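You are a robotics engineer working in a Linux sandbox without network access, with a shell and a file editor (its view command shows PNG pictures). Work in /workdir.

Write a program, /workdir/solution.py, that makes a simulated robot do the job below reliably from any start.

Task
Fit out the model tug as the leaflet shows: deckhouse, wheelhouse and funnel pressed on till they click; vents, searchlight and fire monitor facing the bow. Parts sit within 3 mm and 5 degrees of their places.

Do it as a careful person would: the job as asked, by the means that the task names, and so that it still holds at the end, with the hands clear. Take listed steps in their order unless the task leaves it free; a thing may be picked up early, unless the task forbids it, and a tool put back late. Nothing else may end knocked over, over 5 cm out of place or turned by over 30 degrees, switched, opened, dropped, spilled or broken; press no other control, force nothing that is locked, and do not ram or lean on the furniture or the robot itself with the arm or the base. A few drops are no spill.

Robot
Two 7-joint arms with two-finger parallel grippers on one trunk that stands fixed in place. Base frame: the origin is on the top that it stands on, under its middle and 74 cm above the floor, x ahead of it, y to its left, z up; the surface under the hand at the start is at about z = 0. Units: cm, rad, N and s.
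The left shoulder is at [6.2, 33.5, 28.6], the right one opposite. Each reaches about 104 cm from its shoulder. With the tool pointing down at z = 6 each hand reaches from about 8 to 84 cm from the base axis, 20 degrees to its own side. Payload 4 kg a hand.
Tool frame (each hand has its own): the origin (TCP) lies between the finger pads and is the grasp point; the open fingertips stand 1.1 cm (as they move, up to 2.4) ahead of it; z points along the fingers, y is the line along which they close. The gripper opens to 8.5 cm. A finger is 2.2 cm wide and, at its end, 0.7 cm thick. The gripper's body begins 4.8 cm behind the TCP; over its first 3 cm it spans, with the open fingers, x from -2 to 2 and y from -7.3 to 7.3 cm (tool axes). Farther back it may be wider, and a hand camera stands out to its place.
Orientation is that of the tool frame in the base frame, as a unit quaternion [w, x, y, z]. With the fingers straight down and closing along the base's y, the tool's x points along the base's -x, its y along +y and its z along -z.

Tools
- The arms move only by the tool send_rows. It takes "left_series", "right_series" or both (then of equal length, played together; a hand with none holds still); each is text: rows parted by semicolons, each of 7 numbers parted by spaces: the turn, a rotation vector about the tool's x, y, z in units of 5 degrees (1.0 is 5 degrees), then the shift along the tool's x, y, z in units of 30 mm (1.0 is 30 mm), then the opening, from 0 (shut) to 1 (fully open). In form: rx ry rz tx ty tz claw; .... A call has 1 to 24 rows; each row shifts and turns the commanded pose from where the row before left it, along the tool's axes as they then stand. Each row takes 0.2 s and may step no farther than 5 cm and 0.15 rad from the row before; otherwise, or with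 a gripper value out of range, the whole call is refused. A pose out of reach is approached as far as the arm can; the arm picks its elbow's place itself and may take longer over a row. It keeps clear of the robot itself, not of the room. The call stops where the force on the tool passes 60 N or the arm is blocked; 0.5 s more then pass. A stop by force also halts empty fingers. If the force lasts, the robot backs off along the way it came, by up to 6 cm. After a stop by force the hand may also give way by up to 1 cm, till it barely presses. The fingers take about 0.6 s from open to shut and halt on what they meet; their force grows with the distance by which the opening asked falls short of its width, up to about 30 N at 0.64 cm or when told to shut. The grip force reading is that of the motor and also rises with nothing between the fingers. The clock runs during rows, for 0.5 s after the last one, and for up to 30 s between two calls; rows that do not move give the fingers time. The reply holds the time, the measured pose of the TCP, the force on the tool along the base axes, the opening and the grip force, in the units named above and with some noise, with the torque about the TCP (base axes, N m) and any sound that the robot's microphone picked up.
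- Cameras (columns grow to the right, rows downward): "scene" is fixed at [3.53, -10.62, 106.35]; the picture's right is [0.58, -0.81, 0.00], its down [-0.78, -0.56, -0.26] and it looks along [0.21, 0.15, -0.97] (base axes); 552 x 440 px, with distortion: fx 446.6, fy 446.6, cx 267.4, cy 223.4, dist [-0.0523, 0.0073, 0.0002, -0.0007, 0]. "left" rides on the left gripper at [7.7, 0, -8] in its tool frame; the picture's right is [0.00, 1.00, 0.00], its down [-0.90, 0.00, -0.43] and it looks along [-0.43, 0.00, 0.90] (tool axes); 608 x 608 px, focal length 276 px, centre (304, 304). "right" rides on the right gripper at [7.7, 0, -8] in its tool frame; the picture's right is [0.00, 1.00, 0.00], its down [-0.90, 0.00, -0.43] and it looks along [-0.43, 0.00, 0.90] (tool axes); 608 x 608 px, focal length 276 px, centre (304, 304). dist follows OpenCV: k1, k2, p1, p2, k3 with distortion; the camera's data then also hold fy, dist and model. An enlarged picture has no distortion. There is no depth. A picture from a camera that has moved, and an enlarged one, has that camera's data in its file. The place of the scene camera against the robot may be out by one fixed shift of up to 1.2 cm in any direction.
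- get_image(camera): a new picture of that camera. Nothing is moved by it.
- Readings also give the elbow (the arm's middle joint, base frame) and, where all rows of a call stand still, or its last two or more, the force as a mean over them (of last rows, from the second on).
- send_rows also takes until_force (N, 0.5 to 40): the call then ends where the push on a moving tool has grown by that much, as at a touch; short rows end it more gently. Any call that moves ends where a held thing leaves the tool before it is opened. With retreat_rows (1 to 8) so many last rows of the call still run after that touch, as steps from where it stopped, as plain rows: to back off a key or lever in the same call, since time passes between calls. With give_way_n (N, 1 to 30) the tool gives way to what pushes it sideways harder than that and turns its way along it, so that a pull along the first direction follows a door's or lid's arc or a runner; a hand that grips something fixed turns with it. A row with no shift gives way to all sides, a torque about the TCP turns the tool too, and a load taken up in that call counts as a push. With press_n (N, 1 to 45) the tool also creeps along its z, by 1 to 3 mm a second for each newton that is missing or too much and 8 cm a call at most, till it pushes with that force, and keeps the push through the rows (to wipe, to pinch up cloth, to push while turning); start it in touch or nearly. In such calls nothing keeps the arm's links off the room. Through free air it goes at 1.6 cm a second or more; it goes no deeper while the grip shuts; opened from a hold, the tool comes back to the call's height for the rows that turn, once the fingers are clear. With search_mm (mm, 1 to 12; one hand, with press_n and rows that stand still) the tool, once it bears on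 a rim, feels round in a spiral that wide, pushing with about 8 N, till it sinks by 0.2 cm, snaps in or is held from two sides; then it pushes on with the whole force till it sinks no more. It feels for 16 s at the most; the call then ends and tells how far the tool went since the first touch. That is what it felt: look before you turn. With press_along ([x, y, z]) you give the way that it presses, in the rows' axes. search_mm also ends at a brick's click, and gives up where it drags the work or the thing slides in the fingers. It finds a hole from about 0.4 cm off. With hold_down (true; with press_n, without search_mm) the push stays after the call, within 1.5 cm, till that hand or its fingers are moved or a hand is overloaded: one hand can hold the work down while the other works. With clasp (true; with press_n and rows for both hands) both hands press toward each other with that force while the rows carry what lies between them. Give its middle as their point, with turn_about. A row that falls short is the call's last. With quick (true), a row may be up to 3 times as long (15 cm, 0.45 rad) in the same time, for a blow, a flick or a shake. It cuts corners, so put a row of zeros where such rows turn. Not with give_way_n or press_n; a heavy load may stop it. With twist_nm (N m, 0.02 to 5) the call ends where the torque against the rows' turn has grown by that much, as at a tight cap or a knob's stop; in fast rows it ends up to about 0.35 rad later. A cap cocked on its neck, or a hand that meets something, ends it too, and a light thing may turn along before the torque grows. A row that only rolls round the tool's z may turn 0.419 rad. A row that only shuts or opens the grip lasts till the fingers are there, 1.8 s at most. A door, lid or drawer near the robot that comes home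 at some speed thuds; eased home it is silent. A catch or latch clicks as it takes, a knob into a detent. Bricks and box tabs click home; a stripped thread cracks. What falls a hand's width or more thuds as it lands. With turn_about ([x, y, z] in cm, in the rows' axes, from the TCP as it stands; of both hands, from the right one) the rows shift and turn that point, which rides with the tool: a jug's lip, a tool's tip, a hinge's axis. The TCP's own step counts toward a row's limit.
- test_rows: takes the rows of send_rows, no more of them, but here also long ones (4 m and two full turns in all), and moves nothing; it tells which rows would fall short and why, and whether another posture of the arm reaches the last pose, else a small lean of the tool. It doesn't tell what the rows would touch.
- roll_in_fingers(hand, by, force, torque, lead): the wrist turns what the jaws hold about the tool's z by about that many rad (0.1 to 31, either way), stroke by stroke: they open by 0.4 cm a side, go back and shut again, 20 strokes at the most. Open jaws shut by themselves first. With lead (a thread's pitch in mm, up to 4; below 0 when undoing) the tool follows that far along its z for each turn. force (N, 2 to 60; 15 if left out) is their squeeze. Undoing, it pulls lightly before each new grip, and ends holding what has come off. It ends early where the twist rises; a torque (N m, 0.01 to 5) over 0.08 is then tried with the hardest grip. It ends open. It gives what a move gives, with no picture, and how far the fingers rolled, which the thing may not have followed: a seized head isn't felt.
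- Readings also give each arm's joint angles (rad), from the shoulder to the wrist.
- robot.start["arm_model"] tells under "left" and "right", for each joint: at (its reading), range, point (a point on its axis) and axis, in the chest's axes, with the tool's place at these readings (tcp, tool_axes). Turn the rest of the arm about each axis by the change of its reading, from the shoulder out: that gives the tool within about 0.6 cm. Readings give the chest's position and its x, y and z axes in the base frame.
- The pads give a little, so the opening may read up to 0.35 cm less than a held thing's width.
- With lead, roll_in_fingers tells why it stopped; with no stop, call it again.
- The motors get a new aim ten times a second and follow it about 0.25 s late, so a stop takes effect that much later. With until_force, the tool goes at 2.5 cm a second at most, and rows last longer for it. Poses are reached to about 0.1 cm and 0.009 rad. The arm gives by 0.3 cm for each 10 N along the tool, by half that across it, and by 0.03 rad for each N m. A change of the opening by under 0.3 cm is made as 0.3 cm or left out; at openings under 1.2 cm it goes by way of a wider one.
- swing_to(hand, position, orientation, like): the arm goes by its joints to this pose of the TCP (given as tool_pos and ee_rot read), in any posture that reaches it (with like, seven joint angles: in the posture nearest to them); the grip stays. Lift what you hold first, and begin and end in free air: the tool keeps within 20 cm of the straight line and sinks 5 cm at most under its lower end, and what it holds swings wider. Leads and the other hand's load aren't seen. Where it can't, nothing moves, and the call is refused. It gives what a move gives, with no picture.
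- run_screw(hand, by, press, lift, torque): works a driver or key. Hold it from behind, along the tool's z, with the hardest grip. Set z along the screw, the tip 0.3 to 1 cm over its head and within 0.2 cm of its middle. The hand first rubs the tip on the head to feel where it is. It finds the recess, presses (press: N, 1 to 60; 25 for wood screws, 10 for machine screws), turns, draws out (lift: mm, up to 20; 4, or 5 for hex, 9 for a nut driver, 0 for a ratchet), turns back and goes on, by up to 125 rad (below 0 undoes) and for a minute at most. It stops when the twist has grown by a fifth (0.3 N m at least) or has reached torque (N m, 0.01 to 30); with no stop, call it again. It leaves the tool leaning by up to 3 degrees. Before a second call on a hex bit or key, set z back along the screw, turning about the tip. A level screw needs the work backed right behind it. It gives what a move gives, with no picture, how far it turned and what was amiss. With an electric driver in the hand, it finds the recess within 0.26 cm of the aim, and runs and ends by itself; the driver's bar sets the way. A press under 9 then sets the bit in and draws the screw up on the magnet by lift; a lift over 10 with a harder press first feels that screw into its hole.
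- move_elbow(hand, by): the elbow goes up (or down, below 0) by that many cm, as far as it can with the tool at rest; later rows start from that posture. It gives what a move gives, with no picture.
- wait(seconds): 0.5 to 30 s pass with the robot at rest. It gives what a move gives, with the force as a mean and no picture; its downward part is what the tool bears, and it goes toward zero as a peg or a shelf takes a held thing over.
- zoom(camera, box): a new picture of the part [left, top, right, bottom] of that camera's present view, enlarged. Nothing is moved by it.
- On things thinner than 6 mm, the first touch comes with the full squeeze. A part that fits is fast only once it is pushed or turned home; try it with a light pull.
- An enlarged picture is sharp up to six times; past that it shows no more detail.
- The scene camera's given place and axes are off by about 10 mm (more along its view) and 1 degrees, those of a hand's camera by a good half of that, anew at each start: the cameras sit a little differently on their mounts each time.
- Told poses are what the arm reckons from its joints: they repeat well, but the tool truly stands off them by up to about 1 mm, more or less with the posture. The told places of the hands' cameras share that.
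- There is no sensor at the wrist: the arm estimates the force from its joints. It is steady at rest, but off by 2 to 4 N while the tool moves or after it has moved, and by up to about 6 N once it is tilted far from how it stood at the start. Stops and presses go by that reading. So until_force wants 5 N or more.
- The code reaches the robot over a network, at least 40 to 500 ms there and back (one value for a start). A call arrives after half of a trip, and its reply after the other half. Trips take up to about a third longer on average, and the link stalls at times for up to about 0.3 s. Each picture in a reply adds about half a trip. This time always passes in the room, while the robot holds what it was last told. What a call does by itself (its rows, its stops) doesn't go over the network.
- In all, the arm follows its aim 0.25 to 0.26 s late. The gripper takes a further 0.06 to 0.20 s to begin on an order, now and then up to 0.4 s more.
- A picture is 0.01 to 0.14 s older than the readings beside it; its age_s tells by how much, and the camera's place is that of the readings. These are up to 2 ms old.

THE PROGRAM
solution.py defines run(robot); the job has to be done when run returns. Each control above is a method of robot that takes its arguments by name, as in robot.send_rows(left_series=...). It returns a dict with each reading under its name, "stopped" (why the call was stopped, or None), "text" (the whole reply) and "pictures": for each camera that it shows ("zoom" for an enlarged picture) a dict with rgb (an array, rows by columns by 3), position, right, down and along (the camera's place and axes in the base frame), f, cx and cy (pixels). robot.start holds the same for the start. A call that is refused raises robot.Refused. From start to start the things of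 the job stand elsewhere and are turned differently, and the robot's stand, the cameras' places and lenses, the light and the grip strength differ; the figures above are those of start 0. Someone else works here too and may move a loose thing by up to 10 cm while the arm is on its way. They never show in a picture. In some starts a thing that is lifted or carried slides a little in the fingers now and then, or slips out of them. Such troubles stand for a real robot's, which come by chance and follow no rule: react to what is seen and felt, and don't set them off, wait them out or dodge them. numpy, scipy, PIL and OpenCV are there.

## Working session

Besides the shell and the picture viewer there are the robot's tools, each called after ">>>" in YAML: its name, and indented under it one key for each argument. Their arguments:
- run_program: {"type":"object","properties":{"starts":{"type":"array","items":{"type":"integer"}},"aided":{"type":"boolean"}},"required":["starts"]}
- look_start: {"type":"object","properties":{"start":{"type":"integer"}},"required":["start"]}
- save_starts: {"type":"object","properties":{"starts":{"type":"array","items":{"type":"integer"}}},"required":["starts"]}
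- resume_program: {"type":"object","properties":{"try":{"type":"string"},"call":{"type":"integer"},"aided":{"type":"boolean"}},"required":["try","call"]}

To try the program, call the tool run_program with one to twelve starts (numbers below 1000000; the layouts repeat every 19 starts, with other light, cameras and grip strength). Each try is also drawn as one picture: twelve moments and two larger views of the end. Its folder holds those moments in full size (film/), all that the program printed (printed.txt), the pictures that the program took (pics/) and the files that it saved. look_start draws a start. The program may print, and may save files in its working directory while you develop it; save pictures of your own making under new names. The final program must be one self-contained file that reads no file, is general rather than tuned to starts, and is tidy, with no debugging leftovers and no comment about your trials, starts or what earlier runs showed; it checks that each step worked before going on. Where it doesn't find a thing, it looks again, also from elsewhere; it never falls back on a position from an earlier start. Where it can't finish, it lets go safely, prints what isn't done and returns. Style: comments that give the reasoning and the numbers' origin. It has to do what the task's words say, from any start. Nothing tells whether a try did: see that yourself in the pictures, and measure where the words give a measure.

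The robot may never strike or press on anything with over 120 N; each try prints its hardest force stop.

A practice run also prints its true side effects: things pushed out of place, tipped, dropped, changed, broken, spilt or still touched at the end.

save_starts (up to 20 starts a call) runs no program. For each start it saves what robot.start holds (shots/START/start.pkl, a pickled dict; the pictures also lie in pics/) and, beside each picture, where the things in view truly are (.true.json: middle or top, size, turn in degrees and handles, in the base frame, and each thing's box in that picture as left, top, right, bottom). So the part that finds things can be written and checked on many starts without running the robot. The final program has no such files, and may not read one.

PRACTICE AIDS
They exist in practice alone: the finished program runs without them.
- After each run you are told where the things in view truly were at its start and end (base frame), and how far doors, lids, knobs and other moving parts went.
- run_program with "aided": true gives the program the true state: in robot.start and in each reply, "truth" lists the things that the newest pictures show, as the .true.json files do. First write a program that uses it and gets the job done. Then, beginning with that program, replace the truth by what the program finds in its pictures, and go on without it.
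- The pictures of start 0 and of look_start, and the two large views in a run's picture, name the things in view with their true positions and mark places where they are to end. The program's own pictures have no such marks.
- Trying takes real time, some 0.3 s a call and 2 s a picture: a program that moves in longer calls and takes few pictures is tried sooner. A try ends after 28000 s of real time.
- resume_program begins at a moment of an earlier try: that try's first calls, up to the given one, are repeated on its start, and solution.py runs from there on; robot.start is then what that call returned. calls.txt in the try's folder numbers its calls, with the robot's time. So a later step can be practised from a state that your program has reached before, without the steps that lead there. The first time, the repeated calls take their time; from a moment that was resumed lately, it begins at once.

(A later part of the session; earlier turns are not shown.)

```bash
cd /workdir/dev; cat src/30_view.py; cat src/40_search.py
```

```text
# ---------------------------------------------------------------- pictures

# Lightness and two colour differences. The latter weigh more, since shadows hardly change them.
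OPPONENT = np.array([[0.33, 0.34, 0.33], [0.8, -0.8, 0], [0.35, 0.35, -0.7]], np.float32)
FAINT = 0.045  # a step of this share of the lightness counts as half an edge; the cameras' grain is about 0.01


class View:
    """A picture of a hand camera, with what is known to stand in it."""

    def __init__(self, picture, opening):
        self.rgb = np.asarray(picture["rgb"], np.float32)
        self.lightness = np.percentile(self.rgb[::8, ::8].mean(2), 75)
        self.f = picture["f"]
        # The told centre counts from the picture's corner, an array from its first pixel's middle.
        self.centre = np.array([picture["cx"], picture["cy"]]) - 0.5
        along = unit(np.array(picture["along"], float))
        right = unit(np.cross(picture["down"], along))
        self.told = frame(right, np.cross(along, right), along, picture["position"])
        self.camera = self.told
        self.hand = (gripper(round(opening, 1), whole=False), self.told @ inv(MOUNT))
        self._slopes = {}
        self.stage([])

    def stage(self, things):
        """Name the things, each a shape and its pose, that may hide others."""
        self.screens = [self.hand] + things
        self._covered = None

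    def covered(self):
        """A mask of the pixels that the staged things account for."""
        if self._covered is None:
            self._covered = np.zeros(self.rgb.shape[:2], np.uint8)
            for shape, pose in self.screens:
                for solid in shape.solids:
                    seen = apply(inv(self.camera) @ pose, solid)
                    if seen[:, 2].max() > 1:
                        cv2.fillConvexPoly(self._covered, cv2.convexHull(self.pixels(seen).astype(np.int32)), 1)
            self._covered[[0, -1]] = self._covered[:, [0, -1]] = 1
            self._covered = cv2.dilate(self._covered, np.ones((7, 7), np.uint8))
        return self._covered

    def pixels(self, points):
        """Columns and rows of points that are given in the camera's frame."""
        return self.centre + self.f * points[..., :2] / np.maximum(points[..., 2:], 0.5)

    def project(self, points):
        return self.pixels(apply(inv(self.camera), points))

    def shows(self, points, apart_from=None):
        """Which points of the base frame are in the picture and behind none of its screens."""
        pixels = self.project(points)
        shown = ((pixels > 3) & (pixels < np.array(self.rgb.shape[1::-1]) - 4)).all(1)
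        for shape, pose in self.screens:
            if shape is not apart_from and shown.any():
                back = inv(pose)
                shown[shown] = ~shape.hides(apply(back, points[shown]), apply(back, self.camera[:3, 3]), -0.06)
        return shown

    def slopes(self, blur):
        """Slopes of the opponent channels along columns and rows, scaled to a step's height, and the lightness."""
        if blur not in self._slopes:
            smooth = cv2.GaussianBlur(self.rgb @ OPPONENT.T, (0, 0), blur)
            scale = np.hypot(blur, 1) * np.sqrt(2 * np.pi) / 8
            self._slopes[blur] = (cv2.Sobel(smooth, -1, 1, 0, scale=scale), cv2.Sobel(smooth, -1, 0, 1, scale=scale),
                                  smooth[..., 0].copy())
        return self._slopes[blur]

    @cached_property
    def edges(self):
        """The picture's edge pixels, their directions and their strengths from 0 to 1."""
        by_column, by_row, light = self.slopes(1)
        ridges = cv2.Canny((8 * by_column).astype(np.int16), (8 * by_row).astype(np.int16), 30, 50, L2gradient=True)
        rows, columns = np.nonzero(ridges)
        doubled = ((by_column[rows, columns] + 1j * by_row[rows, columns]) ** 2).sum(1)
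        contrast = np.abs(doubled) / (FAINT * (light[rows, columns] + 20)) ** 2
        along = np.angle(-doubled) / 2
        return np.column_stack([columns, rows]), np.column_stack([np.cos(along), np.sin(along)]), contrast / (1 + contrast)

    @cached_property
    def tints(self):
        """For each pixel the three numbers by which COLOURS tells colours apart."""
        red, green, blue = cv2.split(cv2.GaussianBlur(self.rgb, (0, 0), 0.8) / np.float32(self.lightness))
        light = (red + green + blue) / 3
        return cv2.merge([(red - green) / (light + 0.1), ((red + green) / 2 - blue) / (light + 0.1), light + 0.01])

    def has_colour(self, pixels, colours):
        """How well, from 0 to 1, rows of pixels agree with colours."""
        redness, yellowness, light = np.moveaxis(sample(self.tints, pixels), -1, 0)
        red, yellow, tolerance, darkest, lightest = np.moveaxis(np.array(list(COLOURS.values()), np.float32)[colours], -1, 0)
        off = ((redness - red) ** 2 + (yellowness - yellow) ** 2) / tolerance ** 2
        return 1 / (1 + off ** 3 + (darkest / light) ** 6 + (light / lightest) ** 6)


def sample(image, pixels):
    return cv2.remap(image, pixels.astype(np.float32), None, cv2.INTER_LINEAR, borderMode=cv2.BORDER_REPLICATE)


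class EdgeMatch:
    """The edges that a picture has across a shape's outline, within a reach (cm) of it."""

    def __init__(self, shape, view, in_camera, reach, count=300):
        points, tangents, length = shape.outline(inv(in_camera)[:3, 3], count)
        shown = view.shows(apply(view.camera @ in_camera, points), shape)
        self.view, self.points = view, points[shown]
        self.share = shown.sum() / max(len(shown), 1)
        self.length = length * self.share
        if not self.length:
            return
        seen = apply(in_camera, self.points)
        self.origins = view.pixels(seen)
        along = unit(view.pixels(seen + 0.01 * tangents[shown] @ in_camera[:3, :3].T) - self.origins)
        self.normals = along[:, ::-1] * [1, -1]
        self.scale = view.f / max(np.median(seen[:, 2]), 1)  # pixels in a cm
        self.reach = max(reach * self.scale, 4)
        blur = min((1, 2, 3.5), key=lambda b: abs(b - self.reach / 12))
        steps = np.linspace(-self.reach, self.reach, 2 * int(np.clip(1.5 * self.reach / blur, 8, 30)) + 1)
        lines = self.origins[:, None] + steps[:, None] * self.normals[:, None]
        by_column, by_row, light = (sample(image, lines) for image in view.slopes(blur))
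        across, lengthwise = (norm(by_column * d[:, None, :1] + by_row * d[:, None, 1:], axis=2)
                              for d in (self.normals, along))
        before, here, after = across[:, :-2], across[:, 1:-1], across[:, 2:]
        # An edge counts where it runs the outline's way.
        contrast = (np.maximum(across ** 2 - 5 * lengthwise ** 2, 0) / (FAINT * (light + 20)) ** 2)[:, 1:-1]
        strength = contrast / (1 + contrast) * ((here > before) & (here >= after))
        strength *= np.sqrt(here / (across.max(1, keepdims=True) + 1e-6))
        places = steps[1:-1] + (steps[1] - steps[0]) * (after - before) / np.maximum(2 * (2 * here - before - after), 1e-6)
        best = np.argsort(-strength, axis=1)[:, :3]
        self.strengths = np.take_along_axis(strength, best, 1)
        self.places = np.take_along_axis(places, best, 1) * (self.strengths > 0)

    def offsets(self, in_camera):
        """How far, in pixels, the outline's points have gone along their normals in another pose."""
        return ((self.view.pixels(apply(in_camera, self.points)) - self.origins) * self.normals).sum(1)

    def pull(self, offsets, width):
        """For each point: the way to the edges within about a width (pixels), and how much is there."""
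        gaps = self.places - offsets[:, None]
        weights = self.strengths * np.exp(-0.5 * (gaps / width) ** 2)
        return (weights * gaps).sum(1) / (weights.sum(1) + 1e-9), weights.sum(1)


def fit(pairs, place, spread, reaches, count=300):
    """Find the numbers x that lay shapes' outlines on the pictures' edges.

    pairs lists (shape, view); place(x) gives each shape's pose in its view's camera; spread
    tells how far each number is expected to be from 0. The search narrows through reaches (cm).
    """
    spread = np.asarray(spread, float)
    x = np.zeros(len(spread))
    for reach in reaches:
        poses = place(x)
        tried = [place(x + 1e-4 * step) for step in np.eye(len(x))]
        matches = []
        for i, (shape, view) in enumerate(pairs):
            match = EdgeMatch(shape, view, poses[i], reach, count)
            if match.length:
                matches.append((match, np.column_stack([match.offsets(t[i]) for t in tried]) / 1e-4))
        change = np.zeros(len(x))
        for narrowing in (0.6, 0.5, 0.4, 0.3, 0.25, 0.2):
            normal, right = np.diag(spread ** -2), -(x + change) / spread ** 2
            for match, slopes in matches:
                gaps, found = match.pull(slopes @ change, narrowing * match.reach)
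                # Neighbouring points err together: a whole outline counts as 100 measurements.
                weights = found / (found + 0.3) * 100 / count / (narrowing * match.reach) ** 2
                normal = normal + slopes.T @ (slopes * weights[:, None])
                right = right + slopes.T @ (weights * gaps)
            change += np.linalg.solve(normal, right)
        x = x + change
    return x


# ---------------------------------------------------------------- finding things
# Views are redrawn as a camera at the same place would see them looking straight down. In such a
# chart a thing that slides over the table keeps its look, so one template serves for many places.

EDGE_WAYS = 8
Evidence = namedtuple("Evidence", "score outline colours shown")


def from_above(rays, tangents):
    """For rays from the camera: how far they run per cm down, and which way their tangents lie in a chart."""
    runs = rays[..., :2] / np.maximum(-rays[..., 2:], 0.2 * norm(rays, axis=-1, keepdims=True))
    along = tangents[..., :2] + runs * tangents[..., 2:]
    return runs, np.arctan2(along[..., 1], along[..., 0]) / np.pi * EDGE_WAYS


def chart(view, corner, size, step, colours):
    """Layers, from 0 to 1, for edges of each direction and for some colours; and which cells are not covered.

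    The cell (i, j) is where rays run by (corner + (i, j)) * step per cm down.
    """
    axes = view.camera[:3, :3]
    pixels, along, strengths = view.edges
    runs, ways = from_above((pixels - view.centre) / view.f @ axes.T[:2] + axes.T[2], along @ axes.T[:2])
    cells = np.round(runs / step).astype(int) - corner
    inside = ((cells >= 0) & (cells < size)).all(1) & (view.covered()[pixels[:, 1], pixels[:, 0]] == 0)
    cells, ways, strengths = cells[inside], ways[inside], strengths[inside]
    layers = np.zeros((EDGE_WAYS + len(colours), *size), np.float32)
    for way in np.round(ways) + [[-1], [0], [1]]:
        np.maximum.at(layers, (way.astype(int) % EDGE_WAYS, *cells.T), strengths * np.clip(1.5 - abs(way - ways), 0, 1))

    rays = np.pad((grid(range(3 * size[0]), range(3 * size[1])) / 3 - 1 / 3 + corner) * step, ((0, 0), (0, 1)), constant_values=-1)
    pixels = view.pixels(10 * rays @ axes).reshape(3 * size[0], 3 * size[1], 2)
    for layer, agreement in zip(layers[EDGE_WAYS:], view.has_colour(pixels, colours[:, None, None])):
        layer[:] = cv2.dilate(agreement, None)[1::3, 1::3]
    return layers, sample(view.covered(), pixels[1::3, 1::3]) == 0


def slide(shape, views, poses, cell, span):
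    """Each pose slid over the table, by up to span cells, to where it suits the views best; and its score."""
    turns, centres = poses[:, :3, :3].astype(np.float32), poses[:, :3, :3] @ shape.centre + poses[:, :3, 3]
    colours = np.unique(shape.skin_colours[shape.skin_colours >= 0])
    scores = 0
    for view in views:
        eye = view.camera[:3, 3]
        templates = shape.templates[(((eye - centres)[:, None] @ turns)[:, 0] @ VIEWPOINTS.T).argmax(1)]
        rays = templates[..., :3] @ turns.swapaxes(1, 2) + (poses[:, None, :3, 3] - eye).astype(np.float32)
        runs, ways = from_above(rays, templates[..., 3:6] @ turns.swapaxes(1, 2))
        layer = np.where(templates[..., 6] < 0, np.round(ways).astype(int) % EDGE_WAYS,
                         EDGE_WAYS + np.searchsorted(colours, templates[..., 6]))
        step = cell / np.average(-rays[..., 2], weights=templates[..., 7])
        cells = np.round(runs / step).astype(int).reshape(-1, 2).T
        corner = cells.min(1)
        layers, free = chart(view, corner - span, cells.max(1) - corner + 2 * span + 1, step, colours)
        layers = np.array([np.maximum(one, 0.55 * cv2.dilate(one, None)) for one in layers])
        # What is found all around is no evidence: edges in a clutter, or white on a grey table.
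        layers[:EDGE_WAYS] -= 0.25 + 0.4 * layers[:EDGE_WAYS].mean(0)
        layers[EDGE_WAYS:] -= np.maximum(layers[EDGE_WAYS:].mean((1, 2), keepdims=True), 0.6)
        windows = sliding_window_view(layers * free, (2 * span + 1,) * 2, axis=(1, 2))
        used, columns = np.unique(np.ravel_multi_index((layer.ravel(), *(cells - corner[:, None])), windows.shape[:3]),
                                  return_inverse=True)
        weights = csr_matrix((templates[..., 7].ravel(), columns, np.arange(len(poses) + 1) * layer.shape[1]))
        scores = scores + weights @ windows[np.unravel_index(used, windows.shape[:3])].reshape(len(used), -1)
    poses = poses.copy()
    poses[:, :2, 3] += cell * grid(*[range(-span, span + 1)] * 2)[scores.argmax(1)]
    return poses, scores.max(1) / len(views)


def likely_spots(shape, views, middle, reach, count):
    """The places within a reach of the middle where the views show most edges and most of the shape's colours."""
    cell = 0.4
    span = int(reach / cell)
    colours, shares = np.unique(shape.skin_colours[shape.skin_colours >= 0], return_counts=True)
    blur, evidence = 0.45 * shape.radius / cell, 0
    for view in views:
        eye = view.camera[:3, 3]
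        layers, free = chart(view, np.round((middle - eye)[:2] / cell).astype(int) - span, [2 * span + 1] * 2,
                             cell / (eye - middle)[2], colours)
        near = np.array([cv2.GaussianBlur(one * free, (0, 0), blur) for one in layers])
        around = np.array([cv2.GaussianBlur(one, (0, 0), 2 * blur) for one in layers[EDGE_WAYS:]])
        # A part has edges of all directions, where a board's side has one; and its colours stand out.
        evidence += np.sqrt(np.median(near[:EDGE_WAYS], axis=0)
                            + 0.4 * np.average((near[EDGE_WAYS:] - around).clip(0), axis=0, weights=shares))
    places = middle + np.pad(cell * grid(*[range(-span, span + 1)] * 2), ((0, 0), (0, 1)))
    evidence, spots = evidence.ravel(), []
    for _ in range(count):
        spots.append(places[evidence.argmax()])
        evidence[norm(places - spots[-1], axis=1) < 0.6 * shape.radius + 1.3] = -1
    return spots


def resting(shape, turns, spot, levels):
    """Poses with these turns that have their centre over a spot and their lowest point on each of the levels."""
    poses = np.tile(np.eye(4), (len(levels), len(turns), 1, 1))
    poses[..., :3, :3] = turns
    poses[..., :2, 3] = spot[:2] - (turns @ shape.centre)[:, :2]
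    poses[..., 2, 3] = np.array(levels)[:, None] - (turns[:, 2] @ shape.corners.T).min(1)
    return poses.reshape(-1, 4, 4)


def distinct(shape, poses, scores, apart, count):
    """The best poses, leaving out those whose points lie within a distance of a better one's."""
    marks = (shape.centre + 0.7 * shape.radius * np.eye(3)) @ poses[:, :3, :3].swapaxes(1, 2) + poses[:, None, :3, 3]
    scores, best = scores.copy(), []
    while len(best) < count and scores.max() > -9:
        best.append(scores.argmax())
        scores[norm(marks - marks[best[-1]], axis=2).max(1) < apart] = -9
    return poses[best]


def headings(count):
    return Rotation.from_rotvec(np.outer(np.arange(count) * 2 * np.pi / count, Z)).as_matrix()


ANY_TURN = np.vstack([headings(16) @ tip_onto(up, Z)[:3, :3] for up in [Z, *directions(70)]])
SMALL_TURNS = np.vstack([np.zeros(3), directions(14)])


def over_ground(shape, poses, ground):
    """How far a shape floats in each of some poses; below 0 it has sunk in.

    ground lists the things, each with the level of its top, that it may lie on besides the table.
    """
    points = shape.corners[::len(shape.corners) // 24 + 1] @ poses[:, :3, :3].swapaxes(1, 2) + poses[:, None, :3, 3]
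    gaps = points[..., 2].min(1)
    for thing, _ in ground:
        distances = thing.shape.distance(apply(inv(thing.pose), points.reshape(-1, 3)))
        gaps = np.minimum(gaps, distances.reshape(len(poses), -1).min(1))
    return gaps


def search(shape, views, spots, ground, count):
    """The likeliest few poses of a loose part that lies anyhow near one of the spots, from coarse to fine."""
    levels = sorted({0, *(level for _, level in ground)})

    def attempt(poses, cell, span):
        poses, scores = slide(shape, views, poses, cell, span)
        return poses, scores - 0.3 * np.maximum(np.abs(over_ground(shape, poses, ground)) - cell - 0.2, 0)

    coarse = [attempt(resting(shape, ANY_TURN, spot, levels), shape.radius / 8, 7) for spot in spots]
    coarse.sort(key=lambda found: -found[1].max())
    fine = []
    for poses, scores in coarse[:3]:
        cell = shape.radius / 8
        if scores.max() > coarse[0][1].max() - 0.2:
            for swing, kept in ((0.2, 40), (0.12, 24), (0.07, 12)):
                best = distinct(shape, poses, scores, max(2 * cell, 0.2 * shape.radius), kept)
                cell = max(0.6 * cell, 0.06)
                turns = Rotation.from_rotvec(swing * SMALL_TURNS).as_matrix()
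                poses, scores = attempt(np.vstack([resting(shape, turns @ pose[:3, :3], apply(pose, shape.centre), levels)
                                                   for pose in best]), cell, 2)
            fine.append((poses, scores))
    return distinct(shape, *map(np.concatenate, zip(*fine)), 0.4 * shape.radius, count)


def search_upright(shape, views, spot):
    """The likeliest pose, each way round, of a big thing that stands on the table within 15 cm of a spot."""
    level = [shape.corners[:, 2].min()]
    coarse, coarse_scores = slide(shape, views, resting(shape, headings(120), spot, level), 0.9, 17)
    alike = coarse[:, :3, 0] @ coarse[coarse_scores.argmax(), :3, 0]
    found = []
    for chosen in (alike > -0.9, alike <= -0.9):
        poses, scores = coarse[chosen], coarse_scores[chosen]
        for cell, swing, kept in ((0.55, 1.5 * DEG, 16), (0.35, 0.8 * DEG, 6)):
            turns = Rotation.from_rotvec(np.outer(swing * np.arange(-2, 3), Z)).as_matrix()
            poses = np.vstack([resting(shape, turns @ pose[:3, :3], apply(pose, shape.centre), level)
                               for pose in distinct(shape, poses, scores, 5 * cell, kept)])
            poses, scores = slide(shape, views, poses, cell, 5)
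        found.append(poses[scores.argmax()])
    return found


def support(shape, views, pose):
    """How well views bear out a pose: a score, the shares of outline and colours found, and the share in sight.

    Any straight edge suits one side of a part, so the outline's best side in each view is left out.
    """
    lengths, areas, in_sight = np.full(2, 1e-9), np.full(2, 1e-9), 0
    for view in views:
        match = EdgeMatch(shape, view, inv(view.camera) @ pose, 0.15)
        in_sight += match.share / len(views)
        if match.length:
            found = np.minimum(match.pull(np.zeros(len(match.points)), max(0.05 * match.scale, 1.3))[1], 1)
            outward = match.normals * np.sign(((match.origins - match.origins.mean(0)) * match.normals).sum(1, keepdims=True))
            sides = outward @ outward.T > np.cos(25 * DEG)
            rest = ~sides[(sides @ found).argmax()]
            lengths += match.length * np.array([(found * rest).mean(), rest.mean()])
        points, colours, area = shape.face(apply(inv(pose), view.camera[:3, 3]), 300)
        shown = view.shows(apply(pose, points), shape)
        if shown.any():
            agreement = view.has_colour(view.project(apply(pose, points[shown]))[None], colours[shown])
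            areas += area * shown.mean() * np.array([agreement.mean(), 1])
    score = (lengths @ [1, -0.2] + areas @ [1, -0.95] * 2) / len(views)
    return Evidence(score, lengths[0] / (lengths[1] + 1e-3), areas[0] / (areas[1] + 1e-3), in_sight)


def convincing(evidence, outline=0.45):
    """From near by, a thing in its true pose shows over half of its outline and colours; a chance match a third."""
    return evidence.outline > outline and evidence.colours > 0.35


def likeliest(shape, views, poses):
    return max(((pose, support(shape, views, pose)) for pose in poses), key=lambda pair: pair[1],
               default=(None, Evidence(0, 0, 0, 0)))


def settle(shape, views, pose, spread, reaches, axes=None):
    """The pose near a given one in which a shape's outline lies on the views' edges.

    The spread is along the shape's own axes or those of another pose.
    """
    pivot = frame(*(pose if axes is None else axes)[:3, :3].T, apply(pose, shape.centre))
    within = inv(pivot) @ pose

    def place(x):
        return [inv(view.camera) @ nudged(pivot, x) @ within for view in views]

    return nudged(pivot, fit([(shape, view) for view in views], place, spread, reaches)) @ within


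def settle_level(shape, views, pose, slack, swing, reaches):
    """The same for a thing that can only have slid and turned on the table."""
    return settle(shape, views, pose, [slack, slack, 1e-3, 1e-4, 1e-4, swing], reaches, np.eye(4))


def calibrate(views, things, guess, reaches):
    """How a hand's camera sits on its mount, from views of things that stand flat on the table; and their poses.

    The arm's told poses are a little off too: the hand may lean in all views, and each has a hair of its own.
    """
    def unpack(x):
        moves, hairs = x[8:8 + 3 * len(things)].reshape(-1, 3), x[8 + 3 * len(things):].reshape(-1, 2)
        error, lean = nudged(guess, x), turn((*x[6:8], 0))
        poses = [pose @ shift((a, b, 0)) @ turn(Z * c) for (_, pose), (a, b, c) in zip(things, moves)]
        cameras = [about(view.hand[1][:3, 3], lean) @ view.told @ error @ shift((*hair, 0)) for view, hair in zip(views, hairs)]
        return error, poses, cameras

    def place(x):
        _, poses, cameras = unpack(x)
        return [inv(camera) @ pose for camera in cameras for pose in poses]

    spread = [0.8, 0.8, 1] + [DEG] * 3 + [0.3 * DEG] * 2 + [0.5, 0.5, 2 * DEG] * len(things) + [0.04] * 2 * len(views)
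    error, poses, cameras = unpack(fit([(shape, view) for view in views for shape, _ in things], place, spread, reaches, 600))
    for view, camera in zip(views, cameras):
        view.camera = camera
    return error, poses
```

```bash
cd /workdir/dev; cat src/50_arm.py; cat src/55_kit.py
```

```text
# ---------------------------------------------------------------- arms

class Setback(Exception):
    """A step did not work."""


def wrapped(angles):
    return (angles + np.pi) % (2 * np.pi) - np.pi


def between(first, second, share):
    pose = turn(share * turn_between(first, second)) @ first
    pose[:3, 3] = first[:3, 3] + share * (second[:3, 3] - first[:3, 3])
    return pose


def steps_along(poses, length, swing):
    """The poses after the first, with more between them so that no step is longer or turns more than given."""
    steps = []
    for first, second in zip(poses, poses[1:]):
        count = max(norm(second[:3, 3] - first[:3, 3]) / length, norm(turn_between(first, second)) / swing, 1)
        steps += [between(first, second, share) for share in np.linspace(0, 1, int(np.ceil(count)) + 1)[1:]]
    return steps


def thinned(route):
    """At most nine poses of a route, with its first and last stretch: for asking the robot about it."""
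    return [route[i] for i in np.unique(np.linspace(0, len(route) - 2, 8).round().astype(int))] + route[-1:]


def stitched(tiles):
    """One picture from overlapping enlargements of one view. Each has its own exposure."""
    centres = np.array([(tile["cx"], tile["cy"]) for tile in tiles])
    corners = centres.max(0) - centres
    side = len(tiles[0]["rgb"])
    size = tuple(int(n) + side for n in corners.max(0))
    ramp = np.minimum(np.arange(1, side + 1), np.arange(side, 0, -1)).astype(np.float32)
    total, weights = np.zeros((size[1], size[0], 3), np.float32), np.full((size[1], size[0], 1), 1e-9, np.float32)
    for tile, corner in zip(tiles, corners):
        move = np.column_stack([np.eye(2), corner])
        rgb = cv2.warpAffine(np.asarray(tile["rgb"], np.float32), move, size, borderMode=cv2.BORDER_REPLICATE)
        weight = cv2.warpAffine(np.outer(ramp, ramp), move, size)[..., None]
        shared = (np.minimum(weight, weights) > 1)[..., 0]
        if shared.any():
            rgb *= (total[shared] / weights[shared]).sum(0) / (rgb[shared].sum(0) + 1)
        total += rgb * weight
        weights += weight
    return dict(tiles[0], rgb=total / weights, cx=centres[:, 0].max(), cy=centres[:, 1].max())


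class Arm:
    UPPER_ARM, FOREARM, HAND = 42.1, 31.4, 31.0  # between the joints of the robot's arm model

    def __init__(self, robot, side):
        self.robot, self.side = robot, side
        self.sign = 1 if side == "left" else -1
        joints = np.array(robot.start["arm_model"][side]["point"]) + robot.start["chest position"]
        self.shoulder = np.append(joints[0, :2], joints[1, 2])
        self.lens = robot.start["pictures"][side]
        self.mount_error = np.eye(4)
        self.biases = []  # by which the told places of the camera disagreed with those of the tool
        # The camera's colour cast is that of the light, nearly grey pixels: mostly the table.
        pixels = np.asarray(self.lens["rgb"], np.float32)[::4, ::4].reshape(-1, 3) + 1
        pixels = pixels[pixels.mean(1) >= np.median(pixels.mean(1))]
        pixels /= pixels.mean(1, keepdims=True)
        self.white = np.median(pixels[np.ptp(pixels, axis=1) <= max(0.22, np.ptp(pixels, axis=1).min())], axis=0)
        self.clicks = 0
        self.read(robot.start)
        self.opening = min(self.width, FULLY_OPEN)

    def read(self, reply):
        self.reply = reply
        self.pose = shift(reply[self.side + "_tool_pos"])
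        self.pose[:3, :3] = Rotation.from_quat(np.roll(reply[self.side + "_ee_rot"], -1)).as_matrix()
        self.width = reply[self.side + "_grip_width"]
        self.clicks += "snap" in reply["text"].partition("heard:")[2].split("\n")[0]

    def wrist(self, pose):
        return pose[:3, 3] - self.HAND * pose[:3, 2] - self.shoulder

    def posture(self, pose):
        """The joint angles for a pose, with the elbow straight above the line from shoulder to wrist."""
        x, y, z = self.wrist(pose)
        upper, fore = self.UPPER_ARM, self.FOREARM
        elbow = np.arccos(np.clip((x * x + y * y + z * z - upper ** 2 - fore ** 2) / (2 * upper * fore), -1, 1))
        lean = np.arctan2(np.hypot(x, y), z) - np.arctan2(fore * np.sin(elbow), upper + fore * np.cos(elbow))
        heading = np.arctan2(y, x)
        hand = turn(-Y * (lean + elbow)) @ turn(-Z * heading) @ pose
        way = np.arctan2(hand[1, 2], hand[0, 2])
        twist = wrapped(2 * way) / 2  # the wrist bends to both sides
        bend = np.arccos(np.clip(hand[2, 2], -1, 1)) * np.cos(way - twist)
        roll = np.arctan2(hand[0, 1] - hand[1, 0], -hand[0, 0] - hand[1, 1])
        return np.array([-heading, lean, 0, elbow, twist, bend, roll - twist]) * ([self.sign, 1] * 4)[:7]

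    def has_room(self, pose):
        """Whether the elbow can bend to this pose, and the wrist stays off the walls and the shelf."""
        x, y, z = self.wrist(pose) + self.shoulder
        return 25 < norm(self.wrist(pose)) < 71 and x < BACK_WALL - 6 and y > RIGHT_WALL + 6 and (z < 58 or x < 35.5)

    def strain(self, pose):
        """A cost for a pose: the last joint near the end of its range, or the wrist bent through straight."""
        twist, bend, roll = self.posture(pose)[4:]
        return 0.05 * abs(roll) + 3 * max(abs(wrapped(roll)) - 2.6, 0) + 0.3 * twist ** 2 + min(max(0.1 - bend, 0) * 4, 1)

    def series(self, poses):
        """The rows, as the robot takes them, that lead from where the tool is through these poses."""
        rows = []
        for before, pose in zip([self.pose] + poses, poses):
            step = inv(before) @ pose
            row = [*turn_between(np.eye(4), step) / (5 * DEG), *step[:3, 3] / 3, self.opening / FULLY_OPEN]
            rows.append(" ".join(f"{number:.5f}" for number in row))
        return {self.side + "_series": "; ".join(rows)}

    def reaches(self, poses):
        try:
            return "fall short" not in self.robot.test_rows(**self.series(poses))["text"]
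        except self.robot.Refused:
            return False

    def go(self, poses, speed=20.0, rest=0, **feeling):
        """Go straight from pose to pose (cm/s) and rest for some rows. Tells whether nothing stopped that."""
        steps = steps_along([self.pose] + poses, 0.2 * speed, min(0.14, 0.012 * speed))
        steps += ([self.pose] + steps)[-1:] * rest
        for first in range(0, len(steps), 24):
            self.read(self.robot.send_rows(**self.series(steps[first:first + 24]), **feeling))
            if self.reply["stopped"]:
                return False
        return True

    def follow(self, ways, speed):
        """Go along the first of some routes that the joints allow. Tells whether there is one."""
        route = next((route for route in ways if self.reaches(thinned(route))), [])
        for first in range(0, len(route), 8):
            if not self.go(route[first:first + 8], speed, rest=1):
                raise Setback(f"the {self.side} hand was stopped on its way")
            self.raise_elbow()
        return bool(route)

    def distance(self, pose):
        return norm((pose - self.pose)[:3, 3])

    def trim(self, pose, tolerance):
        """Go exactly to a near pose. The arm ignores changes under 0.1 cm, so it comes down onto it by a longer step."""
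        for _ in range(4):
            if self.distance(pose) > tolerance or norm(turn_between(self.pose, pose)) > 0.006:
                self.go([shift(0.4 * Z) @ pose, pose], 10, rest=1)

    def grip(self, opening):
        self.opening = min(opening, FULLY_OPEN)
        self.go([], rest=3)

    def press_down(self, force, rows, **feeling):
        self.go([], rest=rows, press_n=force, press_along=(-self.pose[2, :3]).tolist(), **feeling)

    def raise_elbow(self):
        """Left to itself the elbow wanders sideways, in the end as far as the wall."""
        sideways = unit(np.cross(self.wrist(self.pose), Z))
        if abs((self.reply[self.side + "_elbow"] - self.shoulder) @ sideways) > 4:
            self.read(self.robot.move_elbow(hand=self.side, by=5))

    def swing(self, pose):
        """Go by the joints, into the posture with the elbow up, where it is clear of the room."""
        quaternion = np.roll(Rotation.from_matrix(pose[:3, :3]).as_quat(), 1)
        self.read(self.robot.swing_to(hand=self.side, position=pose[:3, 3].tolist(),
                                      orientation=quaternion.tolist(), like=self.posture(pose).clip(-3, 3).tolist()))

    def look(self, points, detail=0.0):
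        """A view of the region round some points: one enlargement, or several for a detail in pixels per cm."""
        seen = apply(inv(self.pose @ MOUNT @ self.mount_error), points)
        full = len(self.lens["rgb"])
        pixels = np.clip(full / 2 + self.lens["f"] * seen[:, :2] / np.maximum(seen[:, 2:], 1), 0, full)
        low, high = pixels.min(0), pixels.max(0)
        side = min((high - low).max() + 1, full * self.lens["f"] / max(seen[:, 2].mean() * detail, 1))
        side = int(np.clip(side, full / 6 + 1, full))  # sharp up to six times
        counts = np.ceil(np.maximum(high - low - side, 0) / (0.92 * side)).astype(int) + 1
        slack = np.maximum(side - (high - low), 0) / 2
        corners = grid(*map(np.linspace, low - slack, high + slack - side, counts)).clip(0, full - side).astype(int)
        tiles = [self.robot.zoom(camera=self.side, box=[left, top, left + side, top + side])["pictures"]["zoom"]
                 for left, top in corners.tolist()]
        picture = stitched(tiles)
        self.biases.append(picture["position"] - (self.pose @ MOUNT)[:3, 3])
        picture.update(rgb=picture["rgb"] / self.white, position=picture["position"] - np.median(self.biases, axis=0))
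        view = View(picture, np.clip(self.width, 0, FULLY_OPEN))
        view.camera = view.told @ self.mount_error
        return view
# ---------------------------------------------------------------- what is where

# These come on board B, and are looked for on its side first.
ON_THE_RIGHT = ("windlass", "wheelhouse", "roof", "fire monitor", "searchlight", "mast")
UPPER_DECK, TOP_DECK = DECK + 2.4, DECK + 5.8  # the tops of the deckhouse and of the roof


class Thing:
    def __init__(self, name, shape, pose=None):
        self.name, self.shape, self.pose = name, shape, pose

    @property
    def centre(self):
        return apply(self.pose, self.shape.centre)

    @property
    def top(self):
        return apply(self.pose, self.shape.corners)[:, 2].max()

    def surroundings(self, margin):
        """Points that enclose it, with a margin."""
        return (apply(self.pose, self.shape.corners)[:, None] + margin * directions(12)).reshape(-1, 3)


class Part(Thing):
    """A part of the kit.

    seat is its place in the hull's frame, and ways tells how many turns about the vertical look
    alike there. Each hold names the axis along which the fingers close, the height at which they
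    pinch, how far their tips should reach past that, and a cost.
    """

    def __init__(self, name, solids, seat, ways, holds, clicks=False, rolls=False):
        super().__init__(name, Shape(solids))
        self.seats = [shift(seat) @ turn(Z * 2 * np.pi * way / ways) for way in range(ways)]
        self.holds, self.clicks, self.rolls = holds, clicks, rolls
        self.most_lean = (18 if clicks else 34) * DEG  # of the hand that fits it: a hard push is best made straight
        self.side = "right" if name in ON_THE_RIGHT else "left"
        self.aboard = None  # its pose in the hull's frame, once it is fitted
        self.lost_at = None  # where it was last, while its pose is not known
        self.bad_grips = []

    def lose(self, spot):
        self.lost_at, self.pose, self.aboard = spot, None, None


def kit():
    """The parts in the leaflet's order. The seats are those of the pegs that its arrows point at."""
    vent_holds = [(X, 2.4, 1.0, 0), (Y, 2.4, 1.0, 0.8)]
    around = [apply(turn(Z * step * np.pi / 6), X) for step in range(6)]
    return [Part("deckhouse", deckhouse(), (0.4, 0, DECK), 1, [(Y, 1.9, 1.1, 0)], clicks=True),
            Part("windlass", windlass(), (10.1, 0, DECK), 2, [(X, 0.7, 0.5, 0), (Y, 0.7, 0.5, 0.3)]),
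            Part("winch", winch(), (-7.9, 0, DECK), 2, [(Y, 0.7, 0.5, 0), (X, 0.7, 0.5, 0.3)]),
            Part("lifeboat", lifeboat(), (-11.3, 0, DECK), 2, [(X, 1.6, 0.7, 0), (Y, 1.6, 0.7, 2)]),
            Part("flagstaff", flagstaff(), (-13.9, 0, DECK), 1, [(Y, 1.15, 0.7, 0)], rolls=True),
            Part("port vent", vent(), (-4.5, 1.4, UPPER_DECK), 1, vent_holds, rolls=True),
            Part("starboard vent", vent(), (-4.5, -1.4, UPPER_DECK), 1, vent_holds, rolls=True),
            Part("funnel", funnel(), (-1.6, 0, UPPER_DECK), 12, [(axis, 3.4, 1.4, 0) for axis in around], clicks=True, rolls=True),
            Part("wheelhouse", wheelhouse(), (4.3, 0, UPPER_DECK), 1, [(Y, 1.8, 1.1, 0), (X, 1.8, 0.8, 0.2)], clicks=True),
            Part("roof", roof(), (4.3, 0, UPPER_DECK + 2.4), 1, [(Y, 0.65, 0.45, 0), (X, 0.65, 0.45, 0.2)]),
            Part("fire monitor", monitor(), (4.6, 1.2, TOP_DECK), 1, [(Y, 0.75, 0.5, 0)], rolls=True),
            Part("searchlight", searchlight(), (4.6, -1.2, TOP_DECK), 1, [(X, 1.8, 0.8, 0), (Y, 1.8, 0.8, 0.8)], rolls=True),
            Part("mast", mast(), (1.3, 0, UPPER_DECK), 2, [(X, 5.9, 0.9, 0), (Y, 1.4, 0.7, 1)], rolls=True)]


def gap(shape, pose, things, limit=1.0):
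    """How far, up to a limit, a shape stays from the table and from some things."""
    least = min(limit, apply(pose, shape.corners)[:, 2].min())
    for thing in things:
        if least > 0 and norm(thing.centre - apply(pose, shape.centre)) < shape.radius + thing.shape.radius + limit:
            relative = inv(thing.pose) @ pose
            least = min(thing.shape.distance(apply(relative, shape.cloud), least).min(),
                        shape.distance(apply(inv(relative), thing.shape.cloud), least).min())
    return least


class Bench:
    """All that stands on the table, as far as it has been found."""
    CORNER, SIZE = np.array([-20, -80]), (110, 170)  # of the maps of the table, in cells of 1 cm

    def __init__(self):
        self.hull = Thing("hull", Shape(*hull(), spacing=0.15))
        self.boards = {"left": Thing("left board", Shape(board([(0, 0.2), (6.2, 0.2), (6.6, -6.3)]), spacing=0.25)),
                       "right": Thing("right board", Shape(board([(-6.2, 0), (0, 0), (6.2, 0)]), spacing=0.25))}
        self.label = Shape(label(), spacing=0.5)
        self.leaflet = Thing("leaflet", Shape(*leaflet(), spacing=0.5))
        self.basket = Thing("basket", Shape(*basket(), spacing=0.5))
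        self.trunk = Thing("trunk", trunk(), np.eye(4))
        self.parts = kit()

    def things(self, *apart_from):
        everything = [*self.boards.values(), *self.parts, self.hull, self.leaflet, self.basket, self.trunk]
        return [thing for thing in everything if thing.pose is not None and thing not in apart_from]

    def fitted(self):
        return [part for part in self.parts if part.aboard is not None]

    def loose(self):
        return [part for part in self.parts if part.aboard is None and part.pose is not None]

    def ship_top(self):
        return max(thing.top for thing in [self.hull] + self.fitted())

    def beneath(self, spot):
        """What a part at about this height may lie on besides the table, each with the level of its top."""
        if spot[2] < DECK:
            return [(board, BOARD) for board in self.boards.values() if board.pose is not None]
        tops = {"hull": DECK, "deckhouse": UPPER_DECK, "wheelhouse": UPPER_DECK + 2.4, "roof": TOP_DECK}
        return [(thing, tops[thing.name]) for thing in [self.hull] + self.fitted() if thing.name in tops]

    def move_ship(self, pose):
        self.hull.pose = pose
        for part in self.fitted():
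            part.pose = pose @ part.aboard

    def stage(self, views, *apart_from):
        """Tell views what is known to stand in them. Of the boards, only the labels can be taken for a part."""
        boards = self.boards.values()
        for view in views:
            view.stage([(self.label if thing in boards else thing.shape, thing.pose) for thing in self.things(*apart_from)])

    @classmethod
    def cells(cls, points):
        return tuple(np.clip(np.round(points[:, :2] - cls.CORNER).astype(int), 0, np.array(cls.SIZE) - 1).T)

    def heights(self, *apart_from):
        heights = np.zeros(self.SIZE, np.float32)
        for thing in self.things(*apart_from):
            points = apply(thing.pose, thing.shape.cloud)
            np.maximum.at(heights, self.cells(points), points[:, 2])
        return heights

    def skyline(self, floor, *apart_from):
        """The heights that a travelling hand stays above: a floor, 2 cm from everything, and the walls."""
        heights = np.maximum(cv2.dilate(self.heights(*apart_from), np.ones((5, 5), np.uint8)) + 2, floor)
        heights[BACK_WALL - self.CORNER[0]:] = heights[:, :RIGHT_WALL - self.CORNER[1]] = 99
        return heights

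    def free_spots(self, arm, part):
        """A few level places within easy reach, as far from other things as may be."""
        heights = self.heights(part)
        room = cv2.distanceTransform((heights < BOARD + 0.8).astype(np.uint8), cv2.DIST_L2, 5).ravel()
        footprint = np.ones((2 * int(min(part.shape.radius, 3) + 1) + 1,) * 2, np.uint8)
        level = (cv2.dilate(heights, footprint) - cv2.erode(heights, footprint) < 0.15).ravel()
        places = np.column_stack([grid(*map(range, self.SIZE)) + self.CORNER, heights.ravel()])
        merit = np.minimum(room, 9) - 0.25 * norm(places - (34, 24 * arm.sign, 0), axis=1)
        merit[~level | (room < part.shape.radius + 1) | (norm((places - arm.shoulder)[:, :2], axis=1) < 25)] = -99
        spots = []
        while len(spots) < 5 and merit.max() > -3:
            spots.append(places[merit.argmax()])
            merit[norm(places - spots[-1], axis=1) < 6] = -99
        return spots
```

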